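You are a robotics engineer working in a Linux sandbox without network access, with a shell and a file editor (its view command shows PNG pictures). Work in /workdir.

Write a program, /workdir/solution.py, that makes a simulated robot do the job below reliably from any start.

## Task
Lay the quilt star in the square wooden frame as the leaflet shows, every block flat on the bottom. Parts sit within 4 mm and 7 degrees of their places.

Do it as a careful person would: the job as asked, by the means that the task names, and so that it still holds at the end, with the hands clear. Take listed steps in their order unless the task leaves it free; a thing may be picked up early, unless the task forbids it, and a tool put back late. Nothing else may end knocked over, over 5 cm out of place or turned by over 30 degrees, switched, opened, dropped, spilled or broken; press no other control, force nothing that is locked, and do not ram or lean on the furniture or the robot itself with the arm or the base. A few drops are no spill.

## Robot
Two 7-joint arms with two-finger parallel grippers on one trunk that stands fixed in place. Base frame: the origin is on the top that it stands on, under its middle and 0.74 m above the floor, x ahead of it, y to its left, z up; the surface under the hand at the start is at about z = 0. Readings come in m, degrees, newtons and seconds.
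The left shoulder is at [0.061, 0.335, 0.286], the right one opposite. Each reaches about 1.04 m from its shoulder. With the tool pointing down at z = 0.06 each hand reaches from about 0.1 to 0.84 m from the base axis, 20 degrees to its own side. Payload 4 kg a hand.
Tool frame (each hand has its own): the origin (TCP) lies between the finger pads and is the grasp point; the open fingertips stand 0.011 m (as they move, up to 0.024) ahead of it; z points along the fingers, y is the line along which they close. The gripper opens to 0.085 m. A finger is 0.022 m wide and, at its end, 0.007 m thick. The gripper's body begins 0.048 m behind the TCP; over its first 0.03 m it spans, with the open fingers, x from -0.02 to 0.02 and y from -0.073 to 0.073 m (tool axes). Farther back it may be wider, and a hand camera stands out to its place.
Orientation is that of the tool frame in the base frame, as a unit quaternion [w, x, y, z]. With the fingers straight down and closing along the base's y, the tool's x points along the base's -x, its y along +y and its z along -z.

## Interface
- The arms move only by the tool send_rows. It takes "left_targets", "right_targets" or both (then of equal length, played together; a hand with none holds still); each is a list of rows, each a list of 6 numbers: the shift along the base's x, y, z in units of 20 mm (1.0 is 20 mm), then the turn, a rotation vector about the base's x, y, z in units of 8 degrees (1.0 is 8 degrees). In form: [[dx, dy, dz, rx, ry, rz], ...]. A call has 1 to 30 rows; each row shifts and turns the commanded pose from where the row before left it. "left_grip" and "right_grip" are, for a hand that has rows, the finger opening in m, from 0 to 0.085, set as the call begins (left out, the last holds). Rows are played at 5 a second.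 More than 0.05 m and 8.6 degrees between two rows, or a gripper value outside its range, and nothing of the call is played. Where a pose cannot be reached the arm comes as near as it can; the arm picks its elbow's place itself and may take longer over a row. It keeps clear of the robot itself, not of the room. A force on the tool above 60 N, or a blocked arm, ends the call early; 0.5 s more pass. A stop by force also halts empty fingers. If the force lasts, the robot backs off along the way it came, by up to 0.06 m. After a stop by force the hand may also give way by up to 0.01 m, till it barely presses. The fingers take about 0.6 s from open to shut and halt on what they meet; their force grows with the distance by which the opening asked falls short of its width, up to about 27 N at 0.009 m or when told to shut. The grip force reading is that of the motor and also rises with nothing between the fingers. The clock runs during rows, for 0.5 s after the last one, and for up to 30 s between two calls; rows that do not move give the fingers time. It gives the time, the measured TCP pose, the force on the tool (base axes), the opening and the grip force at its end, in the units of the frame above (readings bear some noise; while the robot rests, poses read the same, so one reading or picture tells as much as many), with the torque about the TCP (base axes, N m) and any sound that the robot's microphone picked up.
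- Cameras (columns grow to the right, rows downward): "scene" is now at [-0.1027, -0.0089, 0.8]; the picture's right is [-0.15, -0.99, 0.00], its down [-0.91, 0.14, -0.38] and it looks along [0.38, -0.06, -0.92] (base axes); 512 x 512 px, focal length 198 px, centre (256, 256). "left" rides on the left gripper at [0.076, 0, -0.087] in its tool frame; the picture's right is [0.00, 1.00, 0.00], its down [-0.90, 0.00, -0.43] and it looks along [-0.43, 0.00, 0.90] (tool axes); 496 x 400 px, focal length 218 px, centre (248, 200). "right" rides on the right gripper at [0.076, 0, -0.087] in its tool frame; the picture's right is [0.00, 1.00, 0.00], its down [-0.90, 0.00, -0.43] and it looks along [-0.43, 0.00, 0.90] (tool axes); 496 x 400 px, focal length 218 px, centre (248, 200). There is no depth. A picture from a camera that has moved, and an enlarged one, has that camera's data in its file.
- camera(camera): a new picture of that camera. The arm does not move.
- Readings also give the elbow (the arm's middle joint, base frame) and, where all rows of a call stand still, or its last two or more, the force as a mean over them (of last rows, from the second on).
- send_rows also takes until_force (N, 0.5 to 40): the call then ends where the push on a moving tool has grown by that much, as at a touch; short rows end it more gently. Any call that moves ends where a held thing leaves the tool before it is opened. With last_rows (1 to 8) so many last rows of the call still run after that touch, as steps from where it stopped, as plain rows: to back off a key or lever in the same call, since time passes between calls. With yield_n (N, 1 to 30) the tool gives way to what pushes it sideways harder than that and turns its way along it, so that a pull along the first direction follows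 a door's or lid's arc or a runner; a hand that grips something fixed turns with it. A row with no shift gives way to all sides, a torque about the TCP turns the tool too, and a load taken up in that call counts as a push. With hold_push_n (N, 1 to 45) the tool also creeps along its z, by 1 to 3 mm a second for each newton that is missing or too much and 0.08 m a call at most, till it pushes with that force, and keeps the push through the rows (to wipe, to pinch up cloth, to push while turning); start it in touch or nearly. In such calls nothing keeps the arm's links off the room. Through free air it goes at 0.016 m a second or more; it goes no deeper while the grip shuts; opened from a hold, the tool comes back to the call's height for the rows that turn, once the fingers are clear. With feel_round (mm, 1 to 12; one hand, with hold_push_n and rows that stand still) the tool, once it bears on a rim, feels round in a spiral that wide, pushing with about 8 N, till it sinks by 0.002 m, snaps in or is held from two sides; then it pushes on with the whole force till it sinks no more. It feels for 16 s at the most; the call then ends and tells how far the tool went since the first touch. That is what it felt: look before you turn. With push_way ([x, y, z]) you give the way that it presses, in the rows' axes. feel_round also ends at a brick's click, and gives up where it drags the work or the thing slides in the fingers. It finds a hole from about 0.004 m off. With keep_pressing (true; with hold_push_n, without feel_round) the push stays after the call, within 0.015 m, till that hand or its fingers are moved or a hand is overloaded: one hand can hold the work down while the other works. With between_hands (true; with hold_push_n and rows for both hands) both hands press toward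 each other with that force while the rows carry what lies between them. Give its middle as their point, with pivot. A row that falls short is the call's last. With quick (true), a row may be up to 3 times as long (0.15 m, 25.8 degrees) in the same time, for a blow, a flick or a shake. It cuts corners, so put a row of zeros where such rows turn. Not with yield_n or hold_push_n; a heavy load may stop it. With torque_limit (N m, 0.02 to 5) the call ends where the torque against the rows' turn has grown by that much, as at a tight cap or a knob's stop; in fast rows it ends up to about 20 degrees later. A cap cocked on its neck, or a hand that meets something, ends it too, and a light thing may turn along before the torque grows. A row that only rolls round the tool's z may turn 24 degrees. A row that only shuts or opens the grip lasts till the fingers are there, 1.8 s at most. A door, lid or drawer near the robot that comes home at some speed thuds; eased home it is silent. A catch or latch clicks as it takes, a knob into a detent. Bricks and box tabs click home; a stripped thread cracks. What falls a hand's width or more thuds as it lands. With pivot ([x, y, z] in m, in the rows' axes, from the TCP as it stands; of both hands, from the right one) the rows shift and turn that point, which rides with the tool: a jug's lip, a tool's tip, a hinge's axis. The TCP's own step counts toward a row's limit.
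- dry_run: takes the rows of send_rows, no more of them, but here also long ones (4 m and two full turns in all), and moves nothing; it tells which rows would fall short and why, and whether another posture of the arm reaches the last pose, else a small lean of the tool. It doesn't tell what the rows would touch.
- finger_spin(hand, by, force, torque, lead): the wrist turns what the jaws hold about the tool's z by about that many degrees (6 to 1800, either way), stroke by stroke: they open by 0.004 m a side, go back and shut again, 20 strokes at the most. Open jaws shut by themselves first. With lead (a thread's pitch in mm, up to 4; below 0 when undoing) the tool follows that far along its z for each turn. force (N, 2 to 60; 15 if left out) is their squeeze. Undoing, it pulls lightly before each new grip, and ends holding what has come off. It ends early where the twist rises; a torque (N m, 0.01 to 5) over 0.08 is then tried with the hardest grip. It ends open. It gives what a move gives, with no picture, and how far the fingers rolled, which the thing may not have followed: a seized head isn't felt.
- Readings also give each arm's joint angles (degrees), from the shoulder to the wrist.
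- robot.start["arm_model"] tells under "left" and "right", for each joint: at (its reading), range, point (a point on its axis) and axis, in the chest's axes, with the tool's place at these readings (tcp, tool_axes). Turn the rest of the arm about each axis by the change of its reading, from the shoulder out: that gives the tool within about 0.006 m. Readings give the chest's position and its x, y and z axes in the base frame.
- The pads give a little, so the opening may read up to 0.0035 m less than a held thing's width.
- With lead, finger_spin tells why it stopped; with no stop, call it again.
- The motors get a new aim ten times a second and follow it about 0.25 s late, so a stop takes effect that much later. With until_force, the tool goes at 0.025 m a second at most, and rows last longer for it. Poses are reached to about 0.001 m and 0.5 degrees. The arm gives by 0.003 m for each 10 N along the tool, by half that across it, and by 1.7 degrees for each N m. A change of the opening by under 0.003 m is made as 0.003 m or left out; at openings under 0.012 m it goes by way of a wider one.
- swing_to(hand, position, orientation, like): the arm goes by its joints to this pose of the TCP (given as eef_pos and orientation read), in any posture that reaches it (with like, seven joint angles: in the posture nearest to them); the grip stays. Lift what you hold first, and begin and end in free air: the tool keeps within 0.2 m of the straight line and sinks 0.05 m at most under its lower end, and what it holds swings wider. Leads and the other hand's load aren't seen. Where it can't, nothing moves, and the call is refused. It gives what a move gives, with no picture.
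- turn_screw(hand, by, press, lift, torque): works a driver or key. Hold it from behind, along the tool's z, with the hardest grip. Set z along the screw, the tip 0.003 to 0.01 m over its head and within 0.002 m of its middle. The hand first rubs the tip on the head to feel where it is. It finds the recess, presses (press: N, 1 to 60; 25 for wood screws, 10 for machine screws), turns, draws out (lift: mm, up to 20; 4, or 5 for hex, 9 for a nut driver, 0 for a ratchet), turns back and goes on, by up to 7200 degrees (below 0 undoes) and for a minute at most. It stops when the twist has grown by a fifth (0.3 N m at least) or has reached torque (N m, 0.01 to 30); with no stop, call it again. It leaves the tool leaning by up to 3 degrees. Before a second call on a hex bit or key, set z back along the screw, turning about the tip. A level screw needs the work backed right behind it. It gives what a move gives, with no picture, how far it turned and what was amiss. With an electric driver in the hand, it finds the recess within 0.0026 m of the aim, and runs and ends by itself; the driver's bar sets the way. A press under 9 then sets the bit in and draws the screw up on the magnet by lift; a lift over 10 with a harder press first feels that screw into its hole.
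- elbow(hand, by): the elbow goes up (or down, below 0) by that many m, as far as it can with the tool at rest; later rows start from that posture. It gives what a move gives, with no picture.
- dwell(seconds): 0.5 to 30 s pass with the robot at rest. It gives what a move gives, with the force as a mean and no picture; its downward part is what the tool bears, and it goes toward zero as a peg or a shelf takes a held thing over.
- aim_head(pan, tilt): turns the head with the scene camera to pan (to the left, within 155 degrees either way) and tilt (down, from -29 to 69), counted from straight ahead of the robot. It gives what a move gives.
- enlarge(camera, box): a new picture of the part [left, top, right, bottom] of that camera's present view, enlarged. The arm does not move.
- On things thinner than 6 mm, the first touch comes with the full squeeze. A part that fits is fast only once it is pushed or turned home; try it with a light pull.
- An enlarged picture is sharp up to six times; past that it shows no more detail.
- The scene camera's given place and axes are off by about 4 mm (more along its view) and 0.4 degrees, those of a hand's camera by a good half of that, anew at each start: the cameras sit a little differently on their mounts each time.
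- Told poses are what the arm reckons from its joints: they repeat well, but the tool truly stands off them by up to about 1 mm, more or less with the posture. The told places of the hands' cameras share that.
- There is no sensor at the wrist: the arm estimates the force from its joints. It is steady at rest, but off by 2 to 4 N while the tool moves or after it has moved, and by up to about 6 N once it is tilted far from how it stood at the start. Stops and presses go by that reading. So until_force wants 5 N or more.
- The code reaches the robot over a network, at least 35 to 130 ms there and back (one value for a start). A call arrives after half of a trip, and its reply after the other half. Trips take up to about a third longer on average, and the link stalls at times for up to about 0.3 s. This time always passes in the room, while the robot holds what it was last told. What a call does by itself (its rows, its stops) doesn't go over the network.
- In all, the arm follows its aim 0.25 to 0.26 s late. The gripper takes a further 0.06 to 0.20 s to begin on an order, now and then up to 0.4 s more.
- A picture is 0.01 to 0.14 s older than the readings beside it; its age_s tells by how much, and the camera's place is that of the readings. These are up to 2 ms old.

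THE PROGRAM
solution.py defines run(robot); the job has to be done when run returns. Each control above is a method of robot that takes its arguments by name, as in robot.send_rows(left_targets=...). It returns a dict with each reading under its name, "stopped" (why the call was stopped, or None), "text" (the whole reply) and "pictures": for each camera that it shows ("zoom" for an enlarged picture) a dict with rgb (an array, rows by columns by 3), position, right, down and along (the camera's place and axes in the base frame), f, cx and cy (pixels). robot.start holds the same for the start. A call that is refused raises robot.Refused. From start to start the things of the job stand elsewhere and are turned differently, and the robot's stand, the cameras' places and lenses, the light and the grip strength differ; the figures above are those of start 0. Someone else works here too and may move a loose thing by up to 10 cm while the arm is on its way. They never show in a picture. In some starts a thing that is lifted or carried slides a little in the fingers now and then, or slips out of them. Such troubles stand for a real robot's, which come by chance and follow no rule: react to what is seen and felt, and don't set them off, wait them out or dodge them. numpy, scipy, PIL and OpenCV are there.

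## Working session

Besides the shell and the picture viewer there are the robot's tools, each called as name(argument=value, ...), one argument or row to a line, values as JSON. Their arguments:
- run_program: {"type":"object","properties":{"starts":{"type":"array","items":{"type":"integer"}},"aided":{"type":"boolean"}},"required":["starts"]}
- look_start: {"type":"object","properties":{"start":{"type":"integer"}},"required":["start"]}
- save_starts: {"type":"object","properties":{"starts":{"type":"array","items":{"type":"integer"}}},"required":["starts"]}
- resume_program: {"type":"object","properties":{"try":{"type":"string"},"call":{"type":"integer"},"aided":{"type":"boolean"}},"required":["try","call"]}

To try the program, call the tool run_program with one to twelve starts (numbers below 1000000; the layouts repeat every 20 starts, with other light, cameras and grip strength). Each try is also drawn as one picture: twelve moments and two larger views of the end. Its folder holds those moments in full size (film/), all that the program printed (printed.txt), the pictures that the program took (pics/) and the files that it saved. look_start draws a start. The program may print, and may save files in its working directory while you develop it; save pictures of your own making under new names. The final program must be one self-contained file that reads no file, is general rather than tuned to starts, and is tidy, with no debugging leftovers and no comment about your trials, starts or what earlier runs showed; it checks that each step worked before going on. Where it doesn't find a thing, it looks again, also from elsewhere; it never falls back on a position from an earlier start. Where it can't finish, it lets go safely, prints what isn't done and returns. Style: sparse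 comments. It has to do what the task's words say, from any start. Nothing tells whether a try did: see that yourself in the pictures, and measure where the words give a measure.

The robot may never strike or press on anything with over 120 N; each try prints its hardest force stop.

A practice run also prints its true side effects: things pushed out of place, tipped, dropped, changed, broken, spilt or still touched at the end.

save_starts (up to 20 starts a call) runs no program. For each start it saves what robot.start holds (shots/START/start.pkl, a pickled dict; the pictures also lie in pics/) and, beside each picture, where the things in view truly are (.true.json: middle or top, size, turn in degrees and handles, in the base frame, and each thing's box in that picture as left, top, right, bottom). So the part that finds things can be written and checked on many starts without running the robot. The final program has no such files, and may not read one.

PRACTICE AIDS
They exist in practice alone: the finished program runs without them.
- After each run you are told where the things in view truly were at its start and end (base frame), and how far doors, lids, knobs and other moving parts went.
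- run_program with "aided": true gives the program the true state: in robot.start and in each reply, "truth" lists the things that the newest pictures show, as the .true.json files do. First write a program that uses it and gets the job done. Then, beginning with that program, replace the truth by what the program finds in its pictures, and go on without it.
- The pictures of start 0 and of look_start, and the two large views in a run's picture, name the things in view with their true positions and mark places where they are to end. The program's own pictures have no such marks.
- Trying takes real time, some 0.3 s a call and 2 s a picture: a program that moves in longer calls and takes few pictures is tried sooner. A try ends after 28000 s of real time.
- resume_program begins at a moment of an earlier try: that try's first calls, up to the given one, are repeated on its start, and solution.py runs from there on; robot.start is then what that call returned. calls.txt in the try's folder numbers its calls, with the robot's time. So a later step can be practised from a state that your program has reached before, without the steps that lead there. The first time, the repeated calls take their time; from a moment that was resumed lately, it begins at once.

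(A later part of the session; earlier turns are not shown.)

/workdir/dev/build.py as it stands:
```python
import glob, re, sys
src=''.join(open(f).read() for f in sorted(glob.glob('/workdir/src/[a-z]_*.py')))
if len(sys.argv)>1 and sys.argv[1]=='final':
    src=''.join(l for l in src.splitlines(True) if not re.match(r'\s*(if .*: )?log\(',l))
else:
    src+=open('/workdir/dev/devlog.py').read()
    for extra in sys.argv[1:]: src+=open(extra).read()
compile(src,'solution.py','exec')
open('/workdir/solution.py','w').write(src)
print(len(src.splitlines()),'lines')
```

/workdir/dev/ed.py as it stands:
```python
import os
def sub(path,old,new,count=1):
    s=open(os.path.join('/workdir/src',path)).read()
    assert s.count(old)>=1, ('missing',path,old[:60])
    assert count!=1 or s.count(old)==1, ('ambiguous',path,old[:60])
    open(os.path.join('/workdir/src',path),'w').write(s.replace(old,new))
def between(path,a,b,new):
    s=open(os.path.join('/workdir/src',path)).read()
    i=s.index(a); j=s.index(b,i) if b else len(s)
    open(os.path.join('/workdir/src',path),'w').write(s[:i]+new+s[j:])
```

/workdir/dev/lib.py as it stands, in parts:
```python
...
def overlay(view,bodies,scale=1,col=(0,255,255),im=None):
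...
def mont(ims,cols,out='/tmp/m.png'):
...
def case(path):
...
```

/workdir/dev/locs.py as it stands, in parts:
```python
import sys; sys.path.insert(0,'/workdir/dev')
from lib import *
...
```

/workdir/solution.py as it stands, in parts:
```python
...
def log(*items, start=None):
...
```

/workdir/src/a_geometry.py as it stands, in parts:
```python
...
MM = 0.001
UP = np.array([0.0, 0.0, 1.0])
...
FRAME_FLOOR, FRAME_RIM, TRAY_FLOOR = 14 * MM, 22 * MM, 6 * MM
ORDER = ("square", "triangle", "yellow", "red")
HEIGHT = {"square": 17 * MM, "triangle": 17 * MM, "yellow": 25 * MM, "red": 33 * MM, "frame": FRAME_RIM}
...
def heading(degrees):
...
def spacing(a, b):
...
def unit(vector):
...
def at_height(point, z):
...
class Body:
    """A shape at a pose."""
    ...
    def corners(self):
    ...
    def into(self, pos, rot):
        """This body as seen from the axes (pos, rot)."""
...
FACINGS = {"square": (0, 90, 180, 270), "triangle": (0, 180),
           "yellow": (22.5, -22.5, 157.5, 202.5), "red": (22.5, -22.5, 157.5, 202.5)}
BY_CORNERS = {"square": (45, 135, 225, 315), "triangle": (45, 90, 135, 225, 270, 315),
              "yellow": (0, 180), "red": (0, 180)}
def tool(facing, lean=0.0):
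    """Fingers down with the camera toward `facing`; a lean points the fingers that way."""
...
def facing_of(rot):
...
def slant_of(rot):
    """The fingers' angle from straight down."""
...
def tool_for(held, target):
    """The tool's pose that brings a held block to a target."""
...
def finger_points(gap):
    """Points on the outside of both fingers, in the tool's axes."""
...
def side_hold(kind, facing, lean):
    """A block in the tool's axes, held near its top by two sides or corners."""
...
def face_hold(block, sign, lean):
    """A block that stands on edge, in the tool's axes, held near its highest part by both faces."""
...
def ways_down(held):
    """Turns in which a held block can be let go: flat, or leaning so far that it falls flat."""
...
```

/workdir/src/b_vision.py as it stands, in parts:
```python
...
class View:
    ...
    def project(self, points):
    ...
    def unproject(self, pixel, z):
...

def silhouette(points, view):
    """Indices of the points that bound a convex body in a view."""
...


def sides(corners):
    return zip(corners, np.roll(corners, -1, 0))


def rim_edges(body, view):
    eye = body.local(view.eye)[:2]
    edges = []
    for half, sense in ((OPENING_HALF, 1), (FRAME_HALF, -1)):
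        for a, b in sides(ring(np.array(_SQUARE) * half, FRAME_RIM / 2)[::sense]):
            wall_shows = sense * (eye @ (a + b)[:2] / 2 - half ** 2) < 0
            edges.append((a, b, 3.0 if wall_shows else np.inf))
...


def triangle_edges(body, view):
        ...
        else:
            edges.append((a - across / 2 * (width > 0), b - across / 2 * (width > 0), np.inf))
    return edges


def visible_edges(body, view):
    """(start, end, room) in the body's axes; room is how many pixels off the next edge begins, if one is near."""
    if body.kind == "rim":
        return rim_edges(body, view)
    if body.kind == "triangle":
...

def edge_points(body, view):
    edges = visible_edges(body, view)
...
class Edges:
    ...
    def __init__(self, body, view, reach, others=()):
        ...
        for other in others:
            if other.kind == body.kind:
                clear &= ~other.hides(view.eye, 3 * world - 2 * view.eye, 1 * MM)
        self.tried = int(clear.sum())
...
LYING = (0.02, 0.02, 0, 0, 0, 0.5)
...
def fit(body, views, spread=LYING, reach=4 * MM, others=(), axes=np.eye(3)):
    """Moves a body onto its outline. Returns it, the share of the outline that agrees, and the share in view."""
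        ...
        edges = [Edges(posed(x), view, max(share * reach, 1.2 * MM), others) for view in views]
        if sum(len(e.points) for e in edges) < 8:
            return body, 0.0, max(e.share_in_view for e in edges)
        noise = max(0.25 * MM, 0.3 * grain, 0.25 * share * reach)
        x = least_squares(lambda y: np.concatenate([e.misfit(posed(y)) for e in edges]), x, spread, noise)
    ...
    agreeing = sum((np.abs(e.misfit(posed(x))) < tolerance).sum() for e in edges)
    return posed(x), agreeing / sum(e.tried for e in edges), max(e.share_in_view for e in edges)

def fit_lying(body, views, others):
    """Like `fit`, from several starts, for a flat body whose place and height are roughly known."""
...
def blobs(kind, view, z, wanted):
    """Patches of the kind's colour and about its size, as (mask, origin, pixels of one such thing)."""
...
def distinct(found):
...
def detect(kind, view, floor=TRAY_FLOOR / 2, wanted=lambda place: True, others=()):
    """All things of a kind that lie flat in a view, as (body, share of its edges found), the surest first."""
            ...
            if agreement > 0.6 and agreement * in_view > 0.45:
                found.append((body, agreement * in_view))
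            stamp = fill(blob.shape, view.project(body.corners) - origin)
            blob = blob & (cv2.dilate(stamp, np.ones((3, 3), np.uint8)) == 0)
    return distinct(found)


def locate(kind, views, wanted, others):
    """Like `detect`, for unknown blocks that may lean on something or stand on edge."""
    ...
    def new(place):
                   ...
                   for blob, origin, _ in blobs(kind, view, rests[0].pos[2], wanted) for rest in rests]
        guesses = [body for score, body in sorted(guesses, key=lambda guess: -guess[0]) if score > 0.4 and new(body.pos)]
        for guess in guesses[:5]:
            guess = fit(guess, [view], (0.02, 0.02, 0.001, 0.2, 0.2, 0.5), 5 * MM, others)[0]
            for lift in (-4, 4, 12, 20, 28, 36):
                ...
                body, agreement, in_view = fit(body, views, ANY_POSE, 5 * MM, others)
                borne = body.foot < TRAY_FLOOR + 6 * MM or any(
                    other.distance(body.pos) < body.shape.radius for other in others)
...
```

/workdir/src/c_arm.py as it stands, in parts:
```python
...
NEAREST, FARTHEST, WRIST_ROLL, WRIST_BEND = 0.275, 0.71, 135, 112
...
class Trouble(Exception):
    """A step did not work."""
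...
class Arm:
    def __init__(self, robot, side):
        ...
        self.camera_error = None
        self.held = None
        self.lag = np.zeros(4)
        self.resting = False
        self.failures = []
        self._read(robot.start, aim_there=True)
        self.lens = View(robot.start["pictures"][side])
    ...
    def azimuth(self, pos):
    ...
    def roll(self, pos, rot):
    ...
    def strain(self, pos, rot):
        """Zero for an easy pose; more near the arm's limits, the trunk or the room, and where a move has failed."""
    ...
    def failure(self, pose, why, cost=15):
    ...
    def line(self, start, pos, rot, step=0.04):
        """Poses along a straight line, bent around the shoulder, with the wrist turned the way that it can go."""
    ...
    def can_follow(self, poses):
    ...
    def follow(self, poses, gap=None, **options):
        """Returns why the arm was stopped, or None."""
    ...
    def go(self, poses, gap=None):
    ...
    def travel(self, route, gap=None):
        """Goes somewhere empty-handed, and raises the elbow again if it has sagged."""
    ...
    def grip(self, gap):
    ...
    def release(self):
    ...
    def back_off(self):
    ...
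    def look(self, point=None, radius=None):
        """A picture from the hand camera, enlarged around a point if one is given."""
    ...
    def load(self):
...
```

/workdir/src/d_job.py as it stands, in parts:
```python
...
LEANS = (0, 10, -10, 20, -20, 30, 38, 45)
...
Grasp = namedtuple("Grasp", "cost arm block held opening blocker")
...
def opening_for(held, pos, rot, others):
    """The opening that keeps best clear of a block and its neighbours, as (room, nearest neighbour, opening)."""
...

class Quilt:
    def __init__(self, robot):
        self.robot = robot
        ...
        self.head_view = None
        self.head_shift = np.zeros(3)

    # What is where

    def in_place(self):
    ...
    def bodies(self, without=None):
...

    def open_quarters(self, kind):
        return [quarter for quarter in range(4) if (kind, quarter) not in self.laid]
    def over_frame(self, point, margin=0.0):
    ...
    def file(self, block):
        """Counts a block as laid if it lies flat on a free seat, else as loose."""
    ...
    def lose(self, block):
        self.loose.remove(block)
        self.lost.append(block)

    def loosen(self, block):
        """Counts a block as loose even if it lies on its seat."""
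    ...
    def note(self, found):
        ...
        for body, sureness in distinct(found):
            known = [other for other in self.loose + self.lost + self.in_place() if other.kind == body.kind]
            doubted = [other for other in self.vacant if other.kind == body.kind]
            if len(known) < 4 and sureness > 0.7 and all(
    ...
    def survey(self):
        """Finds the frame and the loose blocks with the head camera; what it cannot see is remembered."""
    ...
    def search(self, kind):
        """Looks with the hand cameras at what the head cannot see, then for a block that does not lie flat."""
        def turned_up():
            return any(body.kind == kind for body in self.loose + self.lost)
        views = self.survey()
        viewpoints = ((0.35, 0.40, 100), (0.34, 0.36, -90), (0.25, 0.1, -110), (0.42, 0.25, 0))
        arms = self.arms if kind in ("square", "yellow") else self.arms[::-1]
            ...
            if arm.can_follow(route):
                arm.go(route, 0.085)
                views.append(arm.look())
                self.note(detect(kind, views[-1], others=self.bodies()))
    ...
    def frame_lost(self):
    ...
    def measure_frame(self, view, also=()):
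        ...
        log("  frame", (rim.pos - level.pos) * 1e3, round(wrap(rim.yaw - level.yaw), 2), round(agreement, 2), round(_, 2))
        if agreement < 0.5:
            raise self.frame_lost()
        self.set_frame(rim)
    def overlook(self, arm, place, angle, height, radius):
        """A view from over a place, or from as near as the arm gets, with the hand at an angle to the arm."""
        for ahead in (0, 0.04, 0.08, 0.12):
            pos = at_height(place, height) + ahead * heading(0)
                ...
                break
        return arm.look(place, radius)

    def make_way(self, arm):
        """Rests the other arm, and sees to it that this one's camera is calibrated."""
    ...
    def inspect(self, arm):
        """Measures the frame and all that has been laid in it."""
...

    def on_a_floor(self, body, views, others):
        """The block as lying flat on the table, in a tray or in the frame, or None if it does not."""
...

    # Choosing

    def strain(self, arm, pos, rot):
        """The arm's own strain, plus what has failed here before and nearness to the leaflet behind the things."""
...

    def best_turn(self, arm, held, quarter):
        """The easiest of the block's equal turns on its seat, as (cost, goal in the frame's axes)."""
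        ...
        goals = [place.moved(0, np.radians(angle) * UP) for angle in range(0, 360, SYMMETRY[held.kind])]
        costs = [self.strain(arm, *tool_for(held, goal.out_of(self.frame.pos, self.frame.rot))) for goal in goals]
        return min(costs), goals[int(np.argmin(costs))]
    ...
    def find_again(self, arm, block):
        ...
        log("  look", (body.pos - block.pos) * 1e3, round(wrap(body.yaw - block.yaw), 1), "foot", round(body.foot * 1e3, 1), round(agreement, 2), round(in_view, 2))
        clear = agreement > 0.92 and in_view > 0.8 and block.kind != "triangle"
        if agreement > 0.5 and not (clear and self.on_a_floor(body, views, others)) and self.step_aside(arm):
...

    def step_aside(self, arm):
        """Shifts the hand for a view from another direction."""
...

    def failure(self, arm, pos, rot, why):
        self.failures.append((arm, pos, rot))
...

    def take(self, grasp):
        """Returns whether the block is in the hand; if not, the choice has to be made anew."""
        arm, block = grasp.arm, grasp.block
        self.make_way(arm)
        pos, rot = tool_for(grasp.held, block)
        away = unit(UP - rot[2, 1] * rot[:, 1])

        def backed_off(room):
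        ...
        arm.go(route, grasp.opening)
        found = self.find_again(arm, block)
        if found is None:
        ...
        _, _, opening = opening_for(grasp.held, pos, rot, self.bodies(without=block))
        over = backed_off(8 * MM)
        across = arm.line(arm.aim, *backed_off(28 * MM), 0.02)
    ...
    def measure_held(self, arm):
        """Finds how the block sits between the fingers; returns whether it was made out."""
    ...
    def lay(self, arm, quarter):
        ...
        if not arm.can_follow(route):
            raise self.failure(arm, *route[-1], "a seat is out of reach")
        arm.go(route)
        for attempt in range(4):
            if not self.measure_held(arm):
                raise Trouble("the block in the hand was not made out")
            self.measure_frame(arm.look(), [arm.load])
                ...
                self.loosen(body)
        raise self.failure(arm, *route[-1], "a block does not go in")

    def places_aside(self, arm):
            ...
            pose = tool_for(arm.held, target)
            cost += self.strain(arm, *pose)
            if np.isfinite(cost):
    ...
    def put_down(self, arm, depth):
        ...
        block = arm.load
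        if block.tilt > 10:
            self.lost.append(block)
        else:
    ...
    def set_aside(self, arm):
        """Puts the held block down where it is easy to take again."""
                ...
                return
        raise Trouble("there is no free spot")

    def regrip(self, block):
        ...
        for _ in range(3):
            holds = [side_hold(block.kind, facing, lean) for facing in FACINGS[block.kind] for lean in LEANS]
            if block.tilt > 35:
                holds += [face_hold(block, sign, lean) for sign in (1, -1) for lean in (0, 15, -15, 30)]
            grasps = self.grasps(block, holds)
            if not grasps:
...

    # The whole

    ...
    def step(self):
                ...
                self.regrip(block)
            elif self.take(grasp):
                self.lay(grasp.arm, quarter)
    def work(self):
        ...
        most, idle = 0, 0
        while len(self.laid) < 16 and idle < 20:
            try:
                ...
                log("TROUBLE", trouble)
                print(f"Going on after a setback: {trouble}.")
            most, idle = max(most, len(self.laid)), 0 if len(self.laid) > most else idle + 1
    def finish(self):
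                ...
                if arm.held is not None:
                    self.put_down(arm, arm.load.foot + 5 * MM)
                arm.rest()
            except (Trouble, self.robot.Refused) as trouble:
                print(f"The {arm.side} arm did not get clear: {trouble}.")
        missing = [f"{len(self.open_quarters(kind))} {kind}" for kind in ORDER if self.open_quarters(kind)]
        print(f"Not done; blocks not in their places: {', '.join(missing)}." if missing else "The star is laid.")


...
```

```bash
cd /workdir && cat > /tmp/e2.py <<'E'
import sys; sys.path.insert(0,'/workdir/dev')
from ed import *
G,V,A,J='a_geometry.py','b_vision.py','c_arm.py','d_job.py'
sub(V,'borne = body.foot < TRAY_FLOOR + 6 * MM or any(','borne = body.foot < FRAME_FLOOR + 5 * MM or any(')
sub(V,'''        if sum(len(e.points) for e in edges) < 8:
            return body, 0.0, max(e.share_in_view for e in edges)
''','''        in_view = np.mean(sorted(e.share_in_view for e in edges)[-2:])
        if sum(len(e.points) for e in edges) < 8:
            return body, 0.0, in_view
''')
sub(V,'agreeing / sum(e.tried for e in edges), max(e.share_in_view for e in edges)','agreeing / sum(e.tried for e in edges), in_view')
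E
python3 /tmp/e2.py; cat > dev/t8.py <<'E'
import sys,time; sys.path.insert(0,'/workdir/dev')
from lib import *
for f in sys.argv[1:]:
    c=case(f); b=c['body']; t=time.time()
    r=locate(b.kind,c['views'],lambda p: spacing(p,b.pos)<0.13,c['others'])
    print(f[5:].replace('/case',''), '%.0fs'%(time.time()-t), [(round(spacing(x.pos,b.pos)*1e3),'t%d'%x.tilt,'f%d'%(x.foot*1e3),round(q,2)) for x,q in r[:2]],flush=True)
E
ls runs/012_*/case*locate*.pkl | wc -l; ls runs/012_*/case*locate*.pkl > /tmp/l.txt; (python3 dev/t8.py $(sed -n '1~2p' /tmp/l.txt) > /tmp/o1.txt &  python3 dev/t8.py $(sed -n '2~2p' /tmp/l.txt) > /tmp/o2.txt; wait); sort /tmp/o1.txt /tmp/o2.txt | sed 's/np.float64//g; s/012_start//; s/_locate//'
```

```text
50
0_004_square_100.pkl 5s [(97, 't1', 'f14', (1.0)), (92, 't90', 'f1', (0.0))]
0_007_triangle_90.pkl 17s [(98, 't0', 'f6', (0.9)), (75, 't75', 'f25', (0.56))]
0_009_triangle_79.pkl 22s [(37, 't89', 'f6', (0.79)), (84, 't57', 'f31', (0.73))]
0_016_triangle_92.pkl 35s [(2, 't1', 'f6', (0.92)), (125, 't59', 'f9', (0.86))]
0_018_triangle_90.pkl 21s [(66, 't1', 'f17', (0.9))]
0_019_triangle_91.pkl 19s [(3, 't4', 'f12', (0.91))]
0_020_triangle_95.pkl 23s [(0, 't1', 'f13', (0.95)), (91, 't85', 'f8', (0.21))]
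10_003_square_100.pkl 4s [(57, 't1', 'f5', (1.0))]
10_006_square_99.pkl 4s [(57, 't2', 'f12', (0.99)), (78, 't53', 'f32', (0.12))]
6_002_square_100.pkl 5s [(92, 't1', 'f0', (1.0)), (29, 't51', 'f8', (0.18))]
6_005_square_99.pkl 4s [(17, 't2', 'f8', (0.99))]
6_010_triangle_64.pkl 31s [(91, 't84', 'f3', (0.62)), (44, 't88', 'f12', (0.39))]
6_015_triangle_87.pkl 38s [(5, 't1', 'f6', (0.87)), (66, 't56', 'f5', (0.37))]
6_017_triangle_97.pkl 24s [(22, 't1', 'f14', (0.97))]
6_019_yellow_99.pkl 5s [(33, 't20', 'f13', (0.99))]
6_022_yellow_94.pkl 6s [(76, 't88', 'f0', (0.94)), (90, 't52', 'f11', (0.45))]
6_024_yellow_100.pkl 5s [(9, 't2', 'f-1', (1.0))]
7_002_square_99.pkl 4s [(42, 't6', 'f6', (0.99))]
7_005_square_98.pkl 4s [(33, 't6', 'f4', (0.98))]
7_007_square_95.pkl 4s [(64, 't4', 'f-1', (0.95))]
7_009_square_99.pkl 4s [(46, 't3', 'f-1', (0.95))]
7_015_triangle_100.pkl 18s [(97, 't2', 'f6', (1.0)), (74, 't63', 'f27', (0.28))]
7_017_triangle_92.pkl 20s [(52, 't1', 'f6', (0.92)), (78, 't88', 'f1', (0.67))]
7_019_yellow_96.pkl 6s [(67, 't89', 'f0', (0.96)), (93, 't88', 'f2', (0.43))]
7_021_yellow_99.pkl 5s [(19, 't89', 'f0', (0.99))]
7_023_yellow_99.pkl 5s [(8, 't0', 'f0', (0.99))]
7_025_yellow_100.pkl 5s [(68, 't0', 'f39', (1.0)), (50, 't47', 'f30', (0.24))]
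7_026_yellow_90.pkl 5s [(4, 't89', 'f0', (0.9))]
7_027_yellow_97.pkl 5s [(10, 't0', 'f-1', (0.97))]
7_028_yellow_96.pkl 5s [(4, 't89', 'f14', (0.96)), (78, 't77', 'f10', (0.2))]
7_029_yellow_92.pkl 5s [(3, 't1', 'f-1', (0.92))]
7_030_red_99.pkl 5s [(44, 't20', 'f31', (0.99))]
7_031_red_60.pkl 3s [(101, 't82', 'f1', (0.53)), (120, 't58', 'f22', (0.14))]
7_032_red_99.pkl 5s [(39, 't58', 'f26', (0.99))]
8_002_square_98.pkl 4s [(31, 't3', 'f6', (0.98))]
8_006_square_100.pkl 5s [(53, 't0', 'f6', (1.0)), (107, 't21', 'f13', (0.98))]
8_009_square_99.pkl 5s [(36, 't0', 'f6', (0.99))]
8_011_square_98.pkl 4s [(57, 't5', 'f6', (0.98))]
8_014_triangle_74.pkl 11s [(21, 't84', 'f0', (0.74)), (50, 't83', 'f1', (0.35))]
8_016_triangle_92.pkl 15s [(5, 't3', 'f0', (0.92)), (42, 't85', 'f14', (0.08))]
8_018_triangle_73.pkl 11s [(42, 't88', 'f0', (0.73)), (27, 't73', 'f-1', (0.34))]
8_020_triangle_91.pkl 14s [(7, 't4', 'f0', (0.91))]
8_022_triangle_80.pkl 18s [(118, 't57', 'f31', (0.77)), (93, 't56', 'f2', (0.63))]
8_024_triangle_65.pkl 6s [(61, 't87', 'f0', (0.55)), (42, 't86', 'f30', (0.48))]
8_026_triangle_33.pkl 4s [(102, 't46', 'f30', (0.33)), (122, 't49', 'f33', (0.3))]
8_027_triangle_99.pkl 27s [(46, 't2', 'f5', (0.99))]
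8_028_triangle_82.pkl 28s [(9, 't2', 'f0', (0.82)), (98, 't83', 'f10', (0.35))]
9_002_square_100.pkl 4s [(25, 't15', 'f0', (1.0))]
9_004_square_94.pkl 5s [(102, 't16', 'f0', (0.91)), (27, 't52', 'f9', (0.23))]
9_007_square_84.pkl 5s [(64, 't47', 'f0', (0.84)), (7, 't73', 'f13', (0.21))]
```

```bash
cd /workdir && cat > dev/t9.py <<'E'
import sys,time; sys.path.insert(0,'/workdir/dev')
from lib import *
ims=[]
for f in sys.argv[2:]:
    c=case(f); b=c['body']
    r=locate(b.kind,c['views'],lambda p: spacing(p,b.pos)<0.13,c['others'])
    for x,q in r[:2]:
        for v in c['views']:
            im=overlay(v,[x]); p=v.project(x.pos).astype(int).clip(0,v.size)
            im=np.ascontiguousarray(cv2.copyMakeBorder(im,100,100,100,100,cv2.BORDER_CONSTANT)[p[1]+10:p[1]+190,p[0]+10:p[0]+190])
            cv2.putText(im,f.split('/')[-2][9:]+f.split('/')[-1][4:8]+' %.2f t%d'%(q,x.tilt),(2,12),0,0.42,(255,255,0),1); ims.append(im)
mont(ims,6,sys.argv[1])
E
(python3 dev/t9.py /tmp/m1.png runs/012_start0/case_009* runs/012_start0/case_016* runs/012_start6/case_010* & python3 dev/t9.py /tmp/m2.png  runs/012_start7/case_017* runs/012_start8/case_014* runs/012_start8/case_022* runs/012_start8/case_024*; wait); python3 -c "
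from PIL import Image
a,b=Image.open('/tmp/m1.png'),Image.open('/tmp/m2.png'); c=Image.new('RGB',(a.width,a.height+b.height)); c.paste(a,(0,0)); c.paste(b,(0,a.height)); c.save('/tmp/m.png')"
```

```text
(no output)
```

View /tmp/m.png

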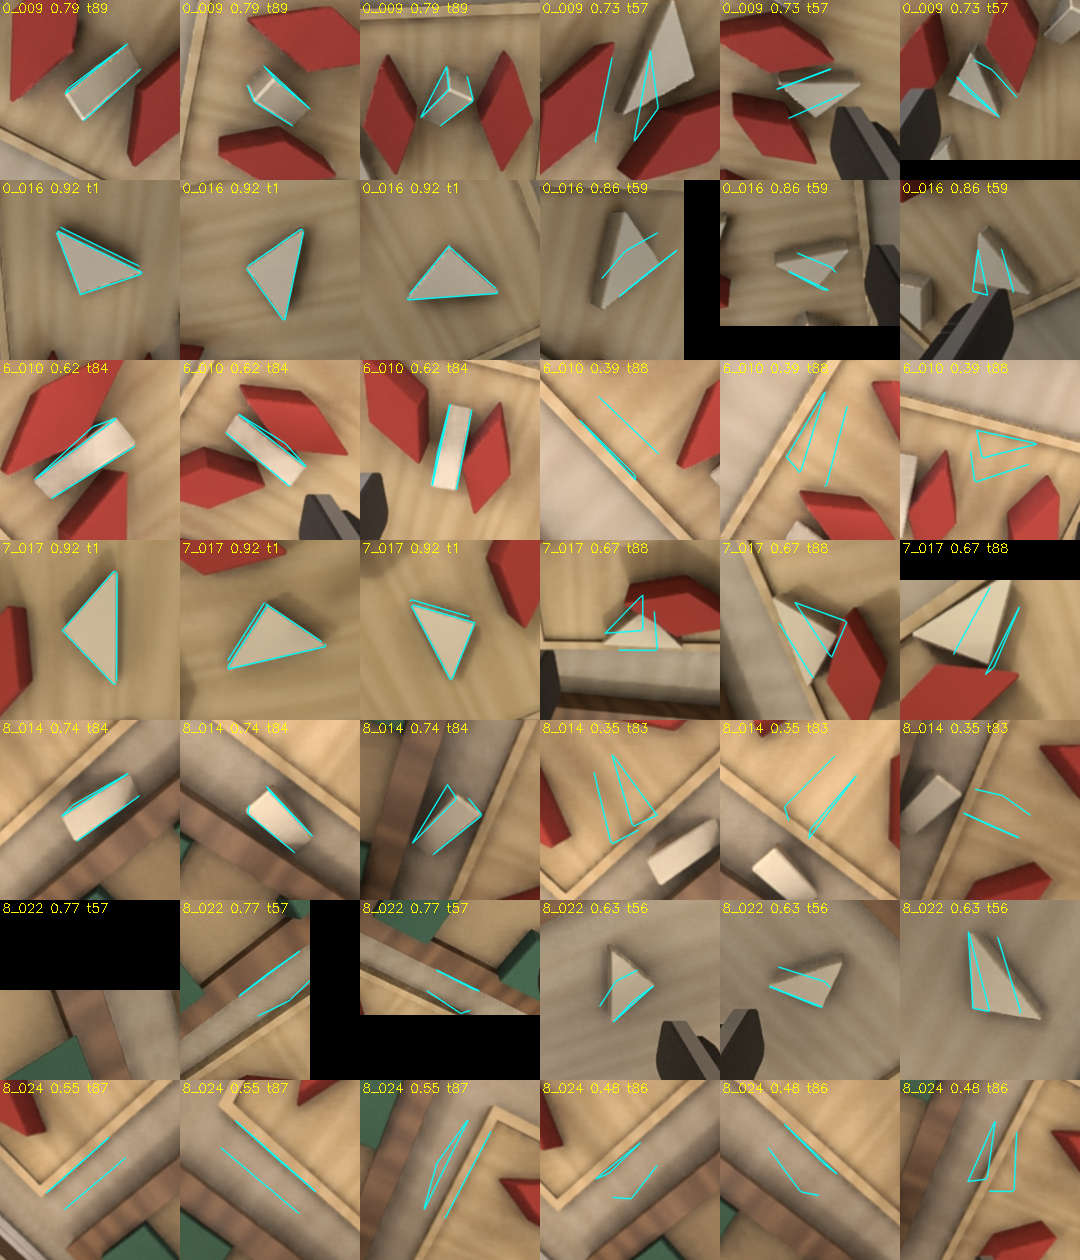

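```bash
cd /workdir && cat > /tmp/e3.py <<'E'
import sys; sys.path.insert(0,'/workdir/dev')
from ed import *
G,V,A,J='a_geometry.py','b_vision.py','c_arm.py','d_job.py'
sub(V,'''            edges.append((a - across / 2 * (width > 0), b - across / 2 * (width > 0), np.inf))
    return edges
''','''            edges.append((a - across / 2 * (width > 0), b - across / 2 * (width > 0), np.inf))
    if body.tilt > 15:
        edges += [(a, b, 40) for a, b, _ in outer_edges(body, view) if abs(a[2] - b[2]) > 10 * MM]
    return edges
''')
between(V,'def silhouette(','def rim_edges(','''def sides(corners):
    return zip(corners, np.roll(corners, -1, 0))


def outer_edges(body, view):
    hull = cv2.convexHull(view.project(body.corners).astype(np.float32), clockwise=False, returnPoints=False)
    return [(a, b, np.inf) for a, b in sides(body.shape.corners[hull.ravel()])]


''')
between(V,'''    if body.kind == "rim":
        return rim_edges''','def edge_points(','''    return {"rim": rim_edges, "triangle": triangle_edges}.get(body.kind, outer_edges)(body, view)


''')
sub(V,'''            if other.kind == body.kind:
                clear &=''','''            if other.kind == body.kind != "triangle":
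                clear &=''')
E
python3 /tmp/e3.py; ls runs/012_*/case*locate_tri*.pkl > /tmp/l.txt; cat > dev/par.sh <<'E'
(python3 $1 $(sed -n '1~2p' /tmp/l.txt) > /tmp/o1.txt &  python3 $1 $(sed -n '2~2p' /tmp/l.txt) > /tmp/o2.txt; wait); sort /tmp/o1.txt /tmp/o2.txt | sed 's/np.float64//g; s/012_start//; s/_locate//'
E
bash dev/par.sh dev/t8.py
```

```text
0_007_triangle_90.pkl 15s [(98, 't0', 'f6', (0.9)), (70, 't54', 'f35', (0.39))]
0_009_triangle_79.pkl 18s [(37, 't89', 'f7', (0.8)), (90, 't50', 'f32', (0.43))]
0_016_triangle_92.pkl 30s [(2, 't3', 'f5', (0.93)), (114, 't55', 'f22', (0.35))]
0_018_triangle_90.pkl 18s [(67, 't1', 'f16', (0.92))]
0_019_triangle_91.pkl 17s [(3, 't2', 'f12', (0.9))]
0_020_triangle_95.pkl 20s [(0, 't1', 'f13', (0.95)), (86, 't87', 'f43', (0.23))]
6_010_triangle_64.pkl 28s [(91, 't84', 'f4', (0.64)), (94, 't88', 'f46', (0.34))]
6_015_triangle_87.pkl 34s [(5, 't1', 'f6', (0.87)), (60, 't81', 'f18', (0.31))]
6_017_triangle_97.pkl 20s [(22, 't1', 'f14', (0.97))]
7_015_triangle_100.pkl 17s [(97, 't2', 'f6', (1.0))]
7_017_triangle_92.pkl 18s [(52, 't2', 'f5', (0.88)), (79, 't86', 'f33', (0.41))]
8_014_triangle_74.pkl 10s [(21, 't85', 'f1', (0.7)), (8, 't81', 'f37', (0.44))]
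8_016_triangle_92.pkl 14s [(5, 't7', 'f-1', (0.85)), (47, 't89', 'f5', (0.14))]
8_018_triangle_73.pkl 10s [(42, 't88', 'f0', (0.78)), (29, 't74', 'f3', (0.31))]
8_020_triangle_91.pkl 14s [(7, 't4', 'f-1', (0.87))]
8_022_triangle_80.pkl 16s [(113, 't52', 'f18', (0.57)), (93, 't57', 'f2', (0.55))]
8_024_triangle_65.pkl 6s [(65, 't87', 'f0', (0.48))]
8_026_triangle_33.pkl 4s [(121, 't31', 'f6', (0.31)), (94, 't47', 'f43', (0.28))]
8_027_triangle_99.pkl 26s [(46, 't2', 'f5', (0.98))]
8_028_triangle_82.pkl 28s [(9, 't2', 'f0', (0.82)), (100, 't62', 'f9', (0.42))]
```

```bash
cd /workdir && cat > /tmp/t.py <<'E'
import sys,time; sys.path.insert(0,'/workdir/dev')
from lib import *
import glob
c=case(glob.glob('runs/012_start8/case_022*')[0]); b=c['body']
print(b.pos,[(o.kind,(o.pos*1e3).round()) for o in c['others'] if o.kind=='triangle'])
ims=[]
for v in c['views']:
    r=detect('triangle',v,others=c['others'])
    print([((x.pos*1e3).round(),round(x.yaw),round(q,2)) for x,q in r], len(list(blobs('triangle',v,0.015,lambda p:True))))
    ims.append(overlay(v,[x for x,q in r]))
mont(ims,3)
E
python3 /tmp/t.py; grep -n -A12 "case_022" runs/012_start8/log.txt | grep -v "  go" | cut -c1-170
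```

```text
[ 0.33010382 -0.02716376  0.0145    ] [('triangle', array([ 321., -372.,   11.])), ('triangle', array([ 245., -338.,   10.])), ('triangle', array([ 473., -348.,   12.]))]
[(array([241., -55.,   9.]), 158, np.float64(0.79))] 12
[(array([242., -54.,  11.]), 158, np.float64(0.67))] 8
[(array([240., -54.,   9.]), 159, np.float64(0.84))] 17
420:   case case_022_locate_triangle_80.pkl
421-relocate triangle [330.1 -27.2 14.5] 0.8
422-  loose triangle [413.8 -111.1 51.1] 142 tilt 58 foot 31.8
424-  frame [0.9 1.0 -0.1] 0.12 1 0.64
425-   seen (square,3) [-0.3 -0.1] -0.2
426-   seen (square,2) [-1.3 0.0] -0
427-   seen (square,0) [-0.0 0.2] -0.2
428-   seen (square,1) [0.1 -0.4] 0
429-choose triangle [413.8 -111.1 51.1] 142 3 ((28.4,29.6,28.2,25.8))
431-survey frames (([415.1 -21.3 8.9],2.2,0.9))
432-   noted triangle [413.8 -111.1 51.1] 141.6 2
```

View /tmp/m.png

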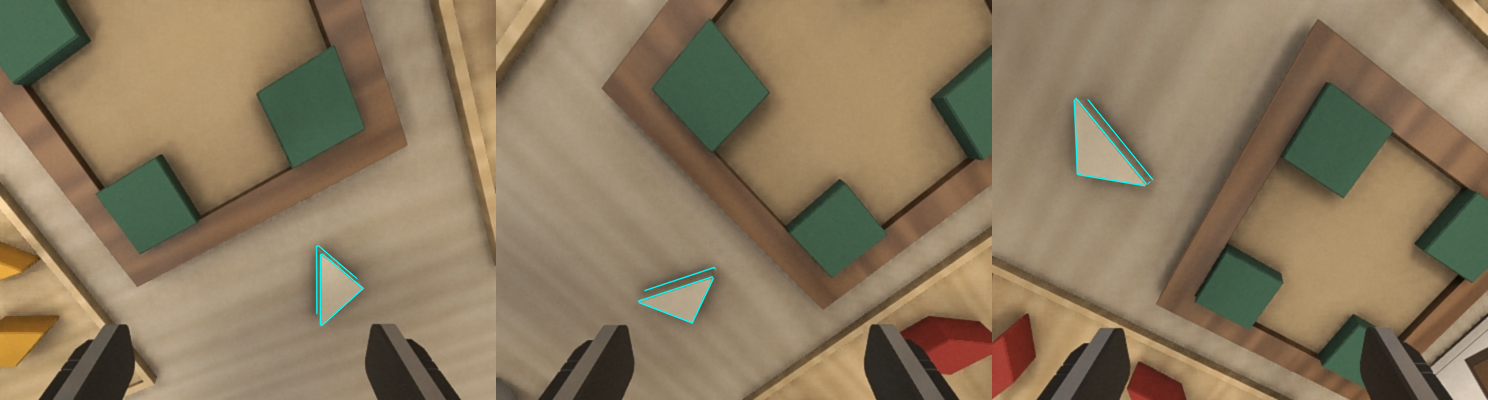

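```bash
cd /workdir && cat > /tmp/e4.py <<'E'
import sys; sys.path.insert(0,'/workdir/dev')
from ed import *
G,V,A,J='a_geometry.py','b_vision.py','c_arm.py','d_job.py'
sub(V,'''        guesses = [body for score, body in sorted(guesses, key=lambda guess: -guess[0]) if score > 0.4 and new(body.pos)]
        for guess in guesses[:5]:
''','''        guesses.sort(key=lambda guess: -guess[0])
        guesses = [body for score, body in guesses if score > 0.4 and new(body.pos)][:5]
        for guess in guesses + [body for body, _ in detect(kind, view, wanted=wanted, others=others) if new(body.pos)]:
''')
sub(V,'''agreement * in_view))
    return distinct(results)
''','''agreement * in_view))
        if any(sureness > 0.9 for _, sureness in results):
            break
    return distinct(results)
''')

sub(J,'''        self.failures = []
''','')
sub(J,'''    def open_quarters(''','''    def known(self, kind):
        return [body for body in self.loose + self.lost + self.in_place() if body.kind == kind]

    def open_quarters(''')
sub(J,'''            known = [other for other in self.loose + self.lost + self.in_place() if other.kind == body.kind]
''','''            known = self.known(body.kind)
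''')
between(J,'''        def turned_up():''','''        viewpoints =''','''        count = len(self.known(kind))

        def turned_up():
            return len(self.known(kind)) > count

        views = self.survey()
''')
sub(J,'''                arm.go(route, 0.085)
                views.append''','''                arm.travel(route, 0.085)
                views.append''')
sub(J,'if agreement < 0.5:\n            raise self.frame_lost()','if agreement < 0.42:\n            raise self.frame_lost()')
between(J,'        for ahead in (0, 0.04, 0.08, 0.12):','        return arm.look(place, radius)','''        for ahead, share in itertools.product((0, 0.04, 0.08, 0.12), (1, 0.5)):
            pos = at_height(place, height) + ahead * heading(0)
            facing = arm.azimuth(pos) + share * angle
            pos -= 0.025 * heading(facing)
            span = spacing(pos, arm.shoulder)
            pos += (np.clip(span, NEAREST, 0.67) - span) * heading(arm.azimuth(pos))
            route = arm.route(pos, tool(facing))
            if arm.strain(pos, tool(facing)) < 8 and arm.can_follow(route):
                arm.travel(route, 0.085 if arm.gap < 0.03 else None)
                break
''')
between(J,'    def on_a_floor(','    # Choosing','''    def on_a_floor(self, body, views, others, slack, least):
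        """The block as lying flat on the table, in a tray or in the frame, or None if that agrees too little."""
        options = [(least, None)]
        for floor in (FRAME_FLOOR,) if self.over_frame(body.pos) else (0.0, TRAY_FLOOR):
            level = floor + HEIGHT[body.kind] / 2
            if body.tilt < 9 and abs(level - body.pos[2]) < slack:
                place = views[0].unproject(views[0].project(body.pos), level)
                flat, agreement, _ = fit(Body.flat(body.kind, place, body.yaw, floor), views, LYING, 2 * MM, others)
                options.append((agreement - 10 * abs(level - body.pos[2]), flat))
        return max(options, key=lambda option: option[0])[1]

    def look_around(self, arm, block):
        """Looks from three sides; returns what is most like the block near its place, and how sure that is."""
        views = [self.overlook(arm, block.pos, angle, 0.15, 0.13) for angle in (-75, 0, 75)]
        for other in [body for body in self.loose if spacing(body.pos, block.pos) < 0.09 and not body.examined]:
            body, agreement, in_view = fit_lying(other, views, self.bodies(without=other))
            log("  neighbour", other.kind, (body.pos - other.pos) * 1e3, round(agreement, 2), round(in_view, 2))
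            if agreement > 0.6:
                other.pos, other.rot = body.pos, body.rot
            elif in_view > 0.3:
                self.lose(other)
        others = self.bodies()
        body, sureness, in_view = fit_lying(block, views, others)
        if sureness < 0.8 or in_view < 0.4 or body.tilt > 1 or any(
                np.linalg.norm(body.pos - other.pos) < 14 * MM for other in others if other.kind == body.kind):
            found = locate(block.kind, views, lambda place: spacing(place, block.pos) < 0.14, others)
            body, sureness = found[0] if found else (block, 0.0)
        log("relocate", block.kind, block.pos * 1e3, body.pos * 1e3, round(body.tilt), round(sureness, 2))
        return self.on_a_floor(body, views, others, 5 * MM, sureness - 0.15) or body, sureness

    def relocate(self):
        """Finds a block that fell, was moved or was not made out."""
        block = self.lost[-1]
        arm = min(self.arms, key=lambda arm: abs(spacing(block.pos, arm.shoulder) - 0.45) + 0.15 * arm.resting)
        self.make_way(arm)
        self.lost.pop()
        body, sureness = self.look_around(arm, block)
        if 0.4 < sureness < 0.9 and spacing(body.pos, block.pos) > 0.04:
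            body, sureness = self.look_around(arm, body)
        if sureness > 0.58:
            body.examined = True
            self.file(body)
        if self.shaken and self.over_frame(block.pos, 0.06):
            self.inspect(arm)
        if sureness <= 0.58:
            self.vacant.append(block)
            self.search(block.kind)

''')
between(J,'    def strain(self, arm, pos, rot):','    def best_turn(','''    def grasps(self, block, holds, penalty=0):
        others = self.bodies(without=block)
        found = []
        for held in holds:
            pos, rot = tool_for(held, block)
            costs = [(arm.strain(pos, rot) + 0.7 * arm.resting + penalty, arm) for arm in self.arms]
            costs = [(cost, arm) for cost, arm in costs if np.isfinite(cost)]
            if costs and ways_down(held):
                room, nearest, opening = opening_for(held, pos, rot, others)
                tight = max(0, 3.5 - room / MM) * 0.5 + min(3, max(0, 1.0 - room / MM)) * 12
                blocker = nearest if room < 0 and nearest is not None and nearest.kind in ORDER else None
                found += [Grasp(cost + tight, arm, block, held, opening, blocker) for cost, arm in costs]
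        return found

    def all_grasps(self, block):
        holds = [side_hold(block.kind, facing, lean) for facing in FACINGS[block.kind] for lean in LEANS]
        if block.tilt > 35:
            holds += [face_hold(block, sign, lean) for sign in (1, -1) for lean in (0, 15, -15, 30)]
        corners = [side_hold(block.kind, facing, lean) for facing in BY_CORNERS[block.kind] for lean in (0, 15, 30)]
        return sorted(self.grasps(block, holds) + self.grasps(block, corners, 5), key=lambda grasp: grasp.cost)

''')
sub(J,'costs = [self.strain(arm, *tool_for(held, goal','costs = [arm.strain(*tool_for(held, goal')
sub(J,'cost += self.strain(arm, *pose)','cost += arm.strain(*pose)')
between(J,'        clear = agreement > 0.92','    def step_aside(','''        flat = self.on_a_floor(body, views, others, 3 * MM, 0.8)
        clear = flat and agreement > 0.92 and in_view > 0.8 and block.kind != "triangle"
        if agreement > 0.5 and not clear and self.step_aside(arm):
            views.append(arm.look(body.pos, 0.06))
            body, agreement, in_view = fit_lying(body, views, others)
            log("  second look foot", round(body.foot * 1e3, 1), round(agreement, 2))
            flat = self.on_a_floor(body, views, others, 4 * MM, agreement - 0.15)
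        return flat if agreement > 0.8 and in_view > 0.45 else None

''')
between(J,'    def failure(self, arm','    def take(','''    def within_reach(self, grasp):
        self.make_way(grasp.arm)
        route = grasp.arm.route(*backed_off(grasp, 28 * MM))
        return grasp.arm.can_follow(route + grasp.arm.line(route[-1], *tool_for(grasp.held, grasp.block)))

''')
sub(J,'''class Quilt:
''','''def backed_off(grasp, room):
    """The tool's pose on its way to a grasp, with the fingertips that far from the block."""
    pos, rot = tool_for(grasp.held, grasp.block)
    away = unit(UP - rot[2, 1] * rot[:, 1])
    reach = (grasp.block.corners @ away).max() - ((finger_points(grasp.opening) @ rot.T + pos) @ away).min()
    return pos + (reach + room) * away, rot


class Quilt:
''')
between(J,'''        arm, block = grasp.arm, grasp.block
        self.make_way(arm)''','''        found = self.find_again''','''        arm, block = grasp.arm, grasp.block
        log("take", arm.side, block.pos * 1e3, round(facing_of(tool_for(grasp.held, block)[1])), "slant", round(slant_of(tool_for(grasp.held, block)[1])), "cost", round(grasp.cost, 1), "open", grasp.opening)
        arm.travel(arm.route(*backed_off(grasp, 28 * MM)), grasp.opening)
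''')
between(J,'        over = backed_off(8 * MM)','        self.loose.remove(block)\n        return True','''        over = backed_off(grasp, 8 * MM)
        across = arm.line(arm.aim, *backed_off(grasp, 28 * MM), 0.02)
        arm.go(across + arm.line(across[-1], *over, 0.008), opening)
        stopped = arm.follow(arm.line(over, pos + 0.8 * (over[0] - arm.pos), rot, 0.004), until_force=8)
        if stopped and (arm.pos - pos) @ unit(over[0] - pos) > 3 * MM:
            self.lose(block)
            arm.back_off()
            raise arm.failure((pos, rot), "the fingers met something")
        arm.grip(0.0)
        if abs(arm.gap - np.ptp(grasp.held.corners[:, 1])) > 2.5 * MM:
            self.lose(block)
            arm.release()
            raise arm.failure((pos, rot), "the grip missed")
        middle = block.into(arm.pos, arm.rot).pos
        arm.held = Body(block.kind, (middle[0], grasp.held.pos[1], middle[2]), grasp.held.rot)
''')
sub(J,'''            raise self.failure(arm, *route[-1], "a seat is out of reach")''','''            raise Trouble("a seat is out of reach")''')
sub(J,'''raise self.failure(arm, *route[-1], "a block does not go in")''','''raise arm.failure(route[-1], "a block does not go in")''')
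sub(J,'''        raise Trouble("there is no free spot")
''','''        self.put_down(arm, arm.load.foot + 5 * MM)
        raise arm.failure(arm.taken_at, "there is no free spot")
''')
sub(J,'''        arm.held = Body(block.kind, (middle[0], grasp.held.pos[1], middle[2]), grasp.held.rot)
''','''        arm.held = Body(block.kind, (middle[0], grasp.held.pos[1], middle[2]), grasp.held.rot)
        arm.taken_at = (pos, rot)
''')
sub(A,'''        self.held = None
        self.lag =''','''        self.held, self.taken_at = None, None
        self.lag =''')
sub(J,'''        if block.tilt > 10:
            self.lost.append(block)''','''        if block.tilt > 10 or block.foot > TRAY_FLOOR + 4 * MM:
            self.lost.append(block)''')
between(J,'''            holds = [side_hold(block.kind, facing, lean) for facing in FACINGS[block.kind] for lean in LEANS]
            if block.tilt > 35:
                holds += [face_hold(block, sign, lean) for sign in (1, -1) for lean in (0, 15, -15, 30)]
            grasps = self''','    # The whole','''            grasp = next(filter(self.within_reach, self.all_grasps(block)[:12]), None)
            if grasp is None:
                raise Trouble(f"a {block.kind} block is out of reach")
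            if grasp.blocker is None:
                break
            block = grasp.blocker
            log("blocked by", block.kind, block.pos * 1e3)
            self.loosen(block)
        if self.take(grasp):
            self.set_aside(grasp.arm)

''')
sub(J,'''                    self.measure_held(arm)
                    self.set_aside(arm)''','''                    if arm.load.tilt < 20:
                        self.measure_held(arm)
                    self.set_aside(arm)''')
sub(J,'            elif self.take(grasp):','            elif self.within_reach(grasp) and self.take(grasp):')
sub(J,'idle < 20:','idle < 40:')
E
python3 /tmp/e4.py; python3 dev/build.py; python3 -m pyflakes solution.py 2>&1 | head; grep -n "self.strain\|self.failure" src/d_job.py; ls runs/012_*/case*locate*.pkl > /tmp/l.txt; bash dev/par.sh dev/t8.py | awk '{print $1,$2,$3,$4,$5,$6}' | sed 's/.pkl//' | paste - - 
```

```text
1620 lines
python3.13: No module named pyflakes
0_004_square_100 3s [(97, 't1', 'f14', (1.0))]	0_007_triangle_90 6s [(98, 't0', 'f6', (0.91))]
0_009_triangle_79 25s [(37, 't89', 'f7', (0.8)),	0_016_triangle_92 11s [(2, 't1', 'f6', (0.91)),
0_018_triangle_90 6s [(67, 't2', 'f16', (0.9))]	0_019_triangle_91 15s [(2, 't0', 'f13', (0.9))]
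0_020_triangle_95 10s [(0, 't1', 'f13', (0.95))]	10_003_square_100 2s [(57, 't1', 'f5', (1.0))]
10_006_square_99 2s [(57, 't2', 'f12', (0.99)),	6_002_square_100 2s [(92, 't1', 'f0', (1.0))]
6_005_square_99 2s [(18, 't2', 'f8', (0.99))]	6_010_triangle_64 39s [(91, 't84', 'f4', (0.64)),
6_015_triangle_87 48s [(5, 't1', 'f6', (0.87)),	6_017_triangle_97 8s [(22, 't1', 'f14', (0.97))]
6_019_yellow_99 2s [(33, 't20', 'f13', (0.98))]	6_022_yellow_94 2s [(76, 't88', 'f0', (0.94)),
6_024_yellow_100 2s [(9, 't2', 'f-1', (1.0))]	7_002_square_99 2s [(42, 't6', 'f6', (0.99))]
7_005_square_98 2s [(33, 't6', 'f4', (0.98))]	7_007_square_95 2s [(64, 't4', 'f-1', (0.95))]
7_009_square_99 2s [(46, 't1', 'f0', (0.95))]	7_015_triangle_100 7s [(97, 't2', 'f6', (1.0))]
7_017_triangle_92 24s [(52, 't2', 'f5', (0.88)),	7_019_yellow_96 2s [(67, 't89', 'f0', (0.96)),
7_021_yellow_99 2s [(19, 't89', 'f0', (0.99))]	7_023_yellow_99 2s [(8, 't1', 'f0', (0.97))]
7_025_yellow_100 2s [(68, 't0', 'f39', (1.0))]	7_026_yellow_90 4s [(4, 't89', 'f0', (0.9))]
7_027_yellow_97 2s [(10, 't0', 'f-1', (0.97))]	7_028_yellow_96 2s [(4, 't89', 'f15', (0.92)),
7_029_yellow_92 2s [(3, 't1', 'f-1', (0.92))]	7_030_red_99 2s [(44, 't20', 'f31', (0.99))]
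7_031_red_60 3s [(101, 't82', 'f1', (0.53)),	7_032_red_99 2s [(39, 't58', 'f26', (0.98))]
8_002_square_98 2s [(31, 't3', 'f6', (0.98))]	8_006_square_100 2s [(53, 't0', 'f6', (1.0)),
8_009_square_99 2s [(36, 't0', 'f6', (0.99))]	8_011_square_98 2s [(57, 't5', 'f6', (0.98))]
8_014_triangle_74 12s [(21, 't85', 'f1', (0.7)),	8_016_triangle_92 14s [(5, 't5', 'f-1', (0.91)),
8_018_triangle_73 12s [(42, 't88', 'f0', (0.78)),	8_020_triangle_91 16s [(7, 't4', 'f-1', (0.88))]
8_022_triangle_80 19s [(95, 't0', 'f-1', (0.8)),	8_024_triangle_65 6s [(65, 't87', 'f0', (0.48))]
8_026_triangle_33 4s [(121, 't31', 'f6', (0.31)),	8_027_triangle_99 12s [(46, 't2', 'f5', (0.99))]
8_028_triangle_82 30s [(10, 't0', 'f0', (0.88)),	9_002_square_100 2s [(25, 't15', 'f0', (1.0))]
9_004_square_94 2s [(102, 't16', 'f0', (0.91)),	9_007_square_84 5s [(64, 't47', 'f0', (0.84)),
```

```bash
cd /workdir && sed -i 's/                print(f"Going on after a setback: {trouble}.")/                self.setback = trouble/' src/d_job.py && python3 - <<'E'
import sys; sys.path.insert(0,'/workdir/dev')
from ed import *
J='d_job.py'
sub(J,'''        self.head_shift = np.zeros(3)

''','''        self.head_shift = np.zeros(3)
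        self.setback = None

''')
sub(J,'''        print(f"Not done; blocks not in their places: {', '.join(missing)}." if missing else "The star is laid.")
''','''        if missing:
            print(f"Not done. Blocks not in their places: {', '.join(missing)}. Last setback: {self.setback}.")
        else:
            print("The star is laid.")
''')
E
python3 dev/build.py dev/drops.py
```

```text
1654 lines
```

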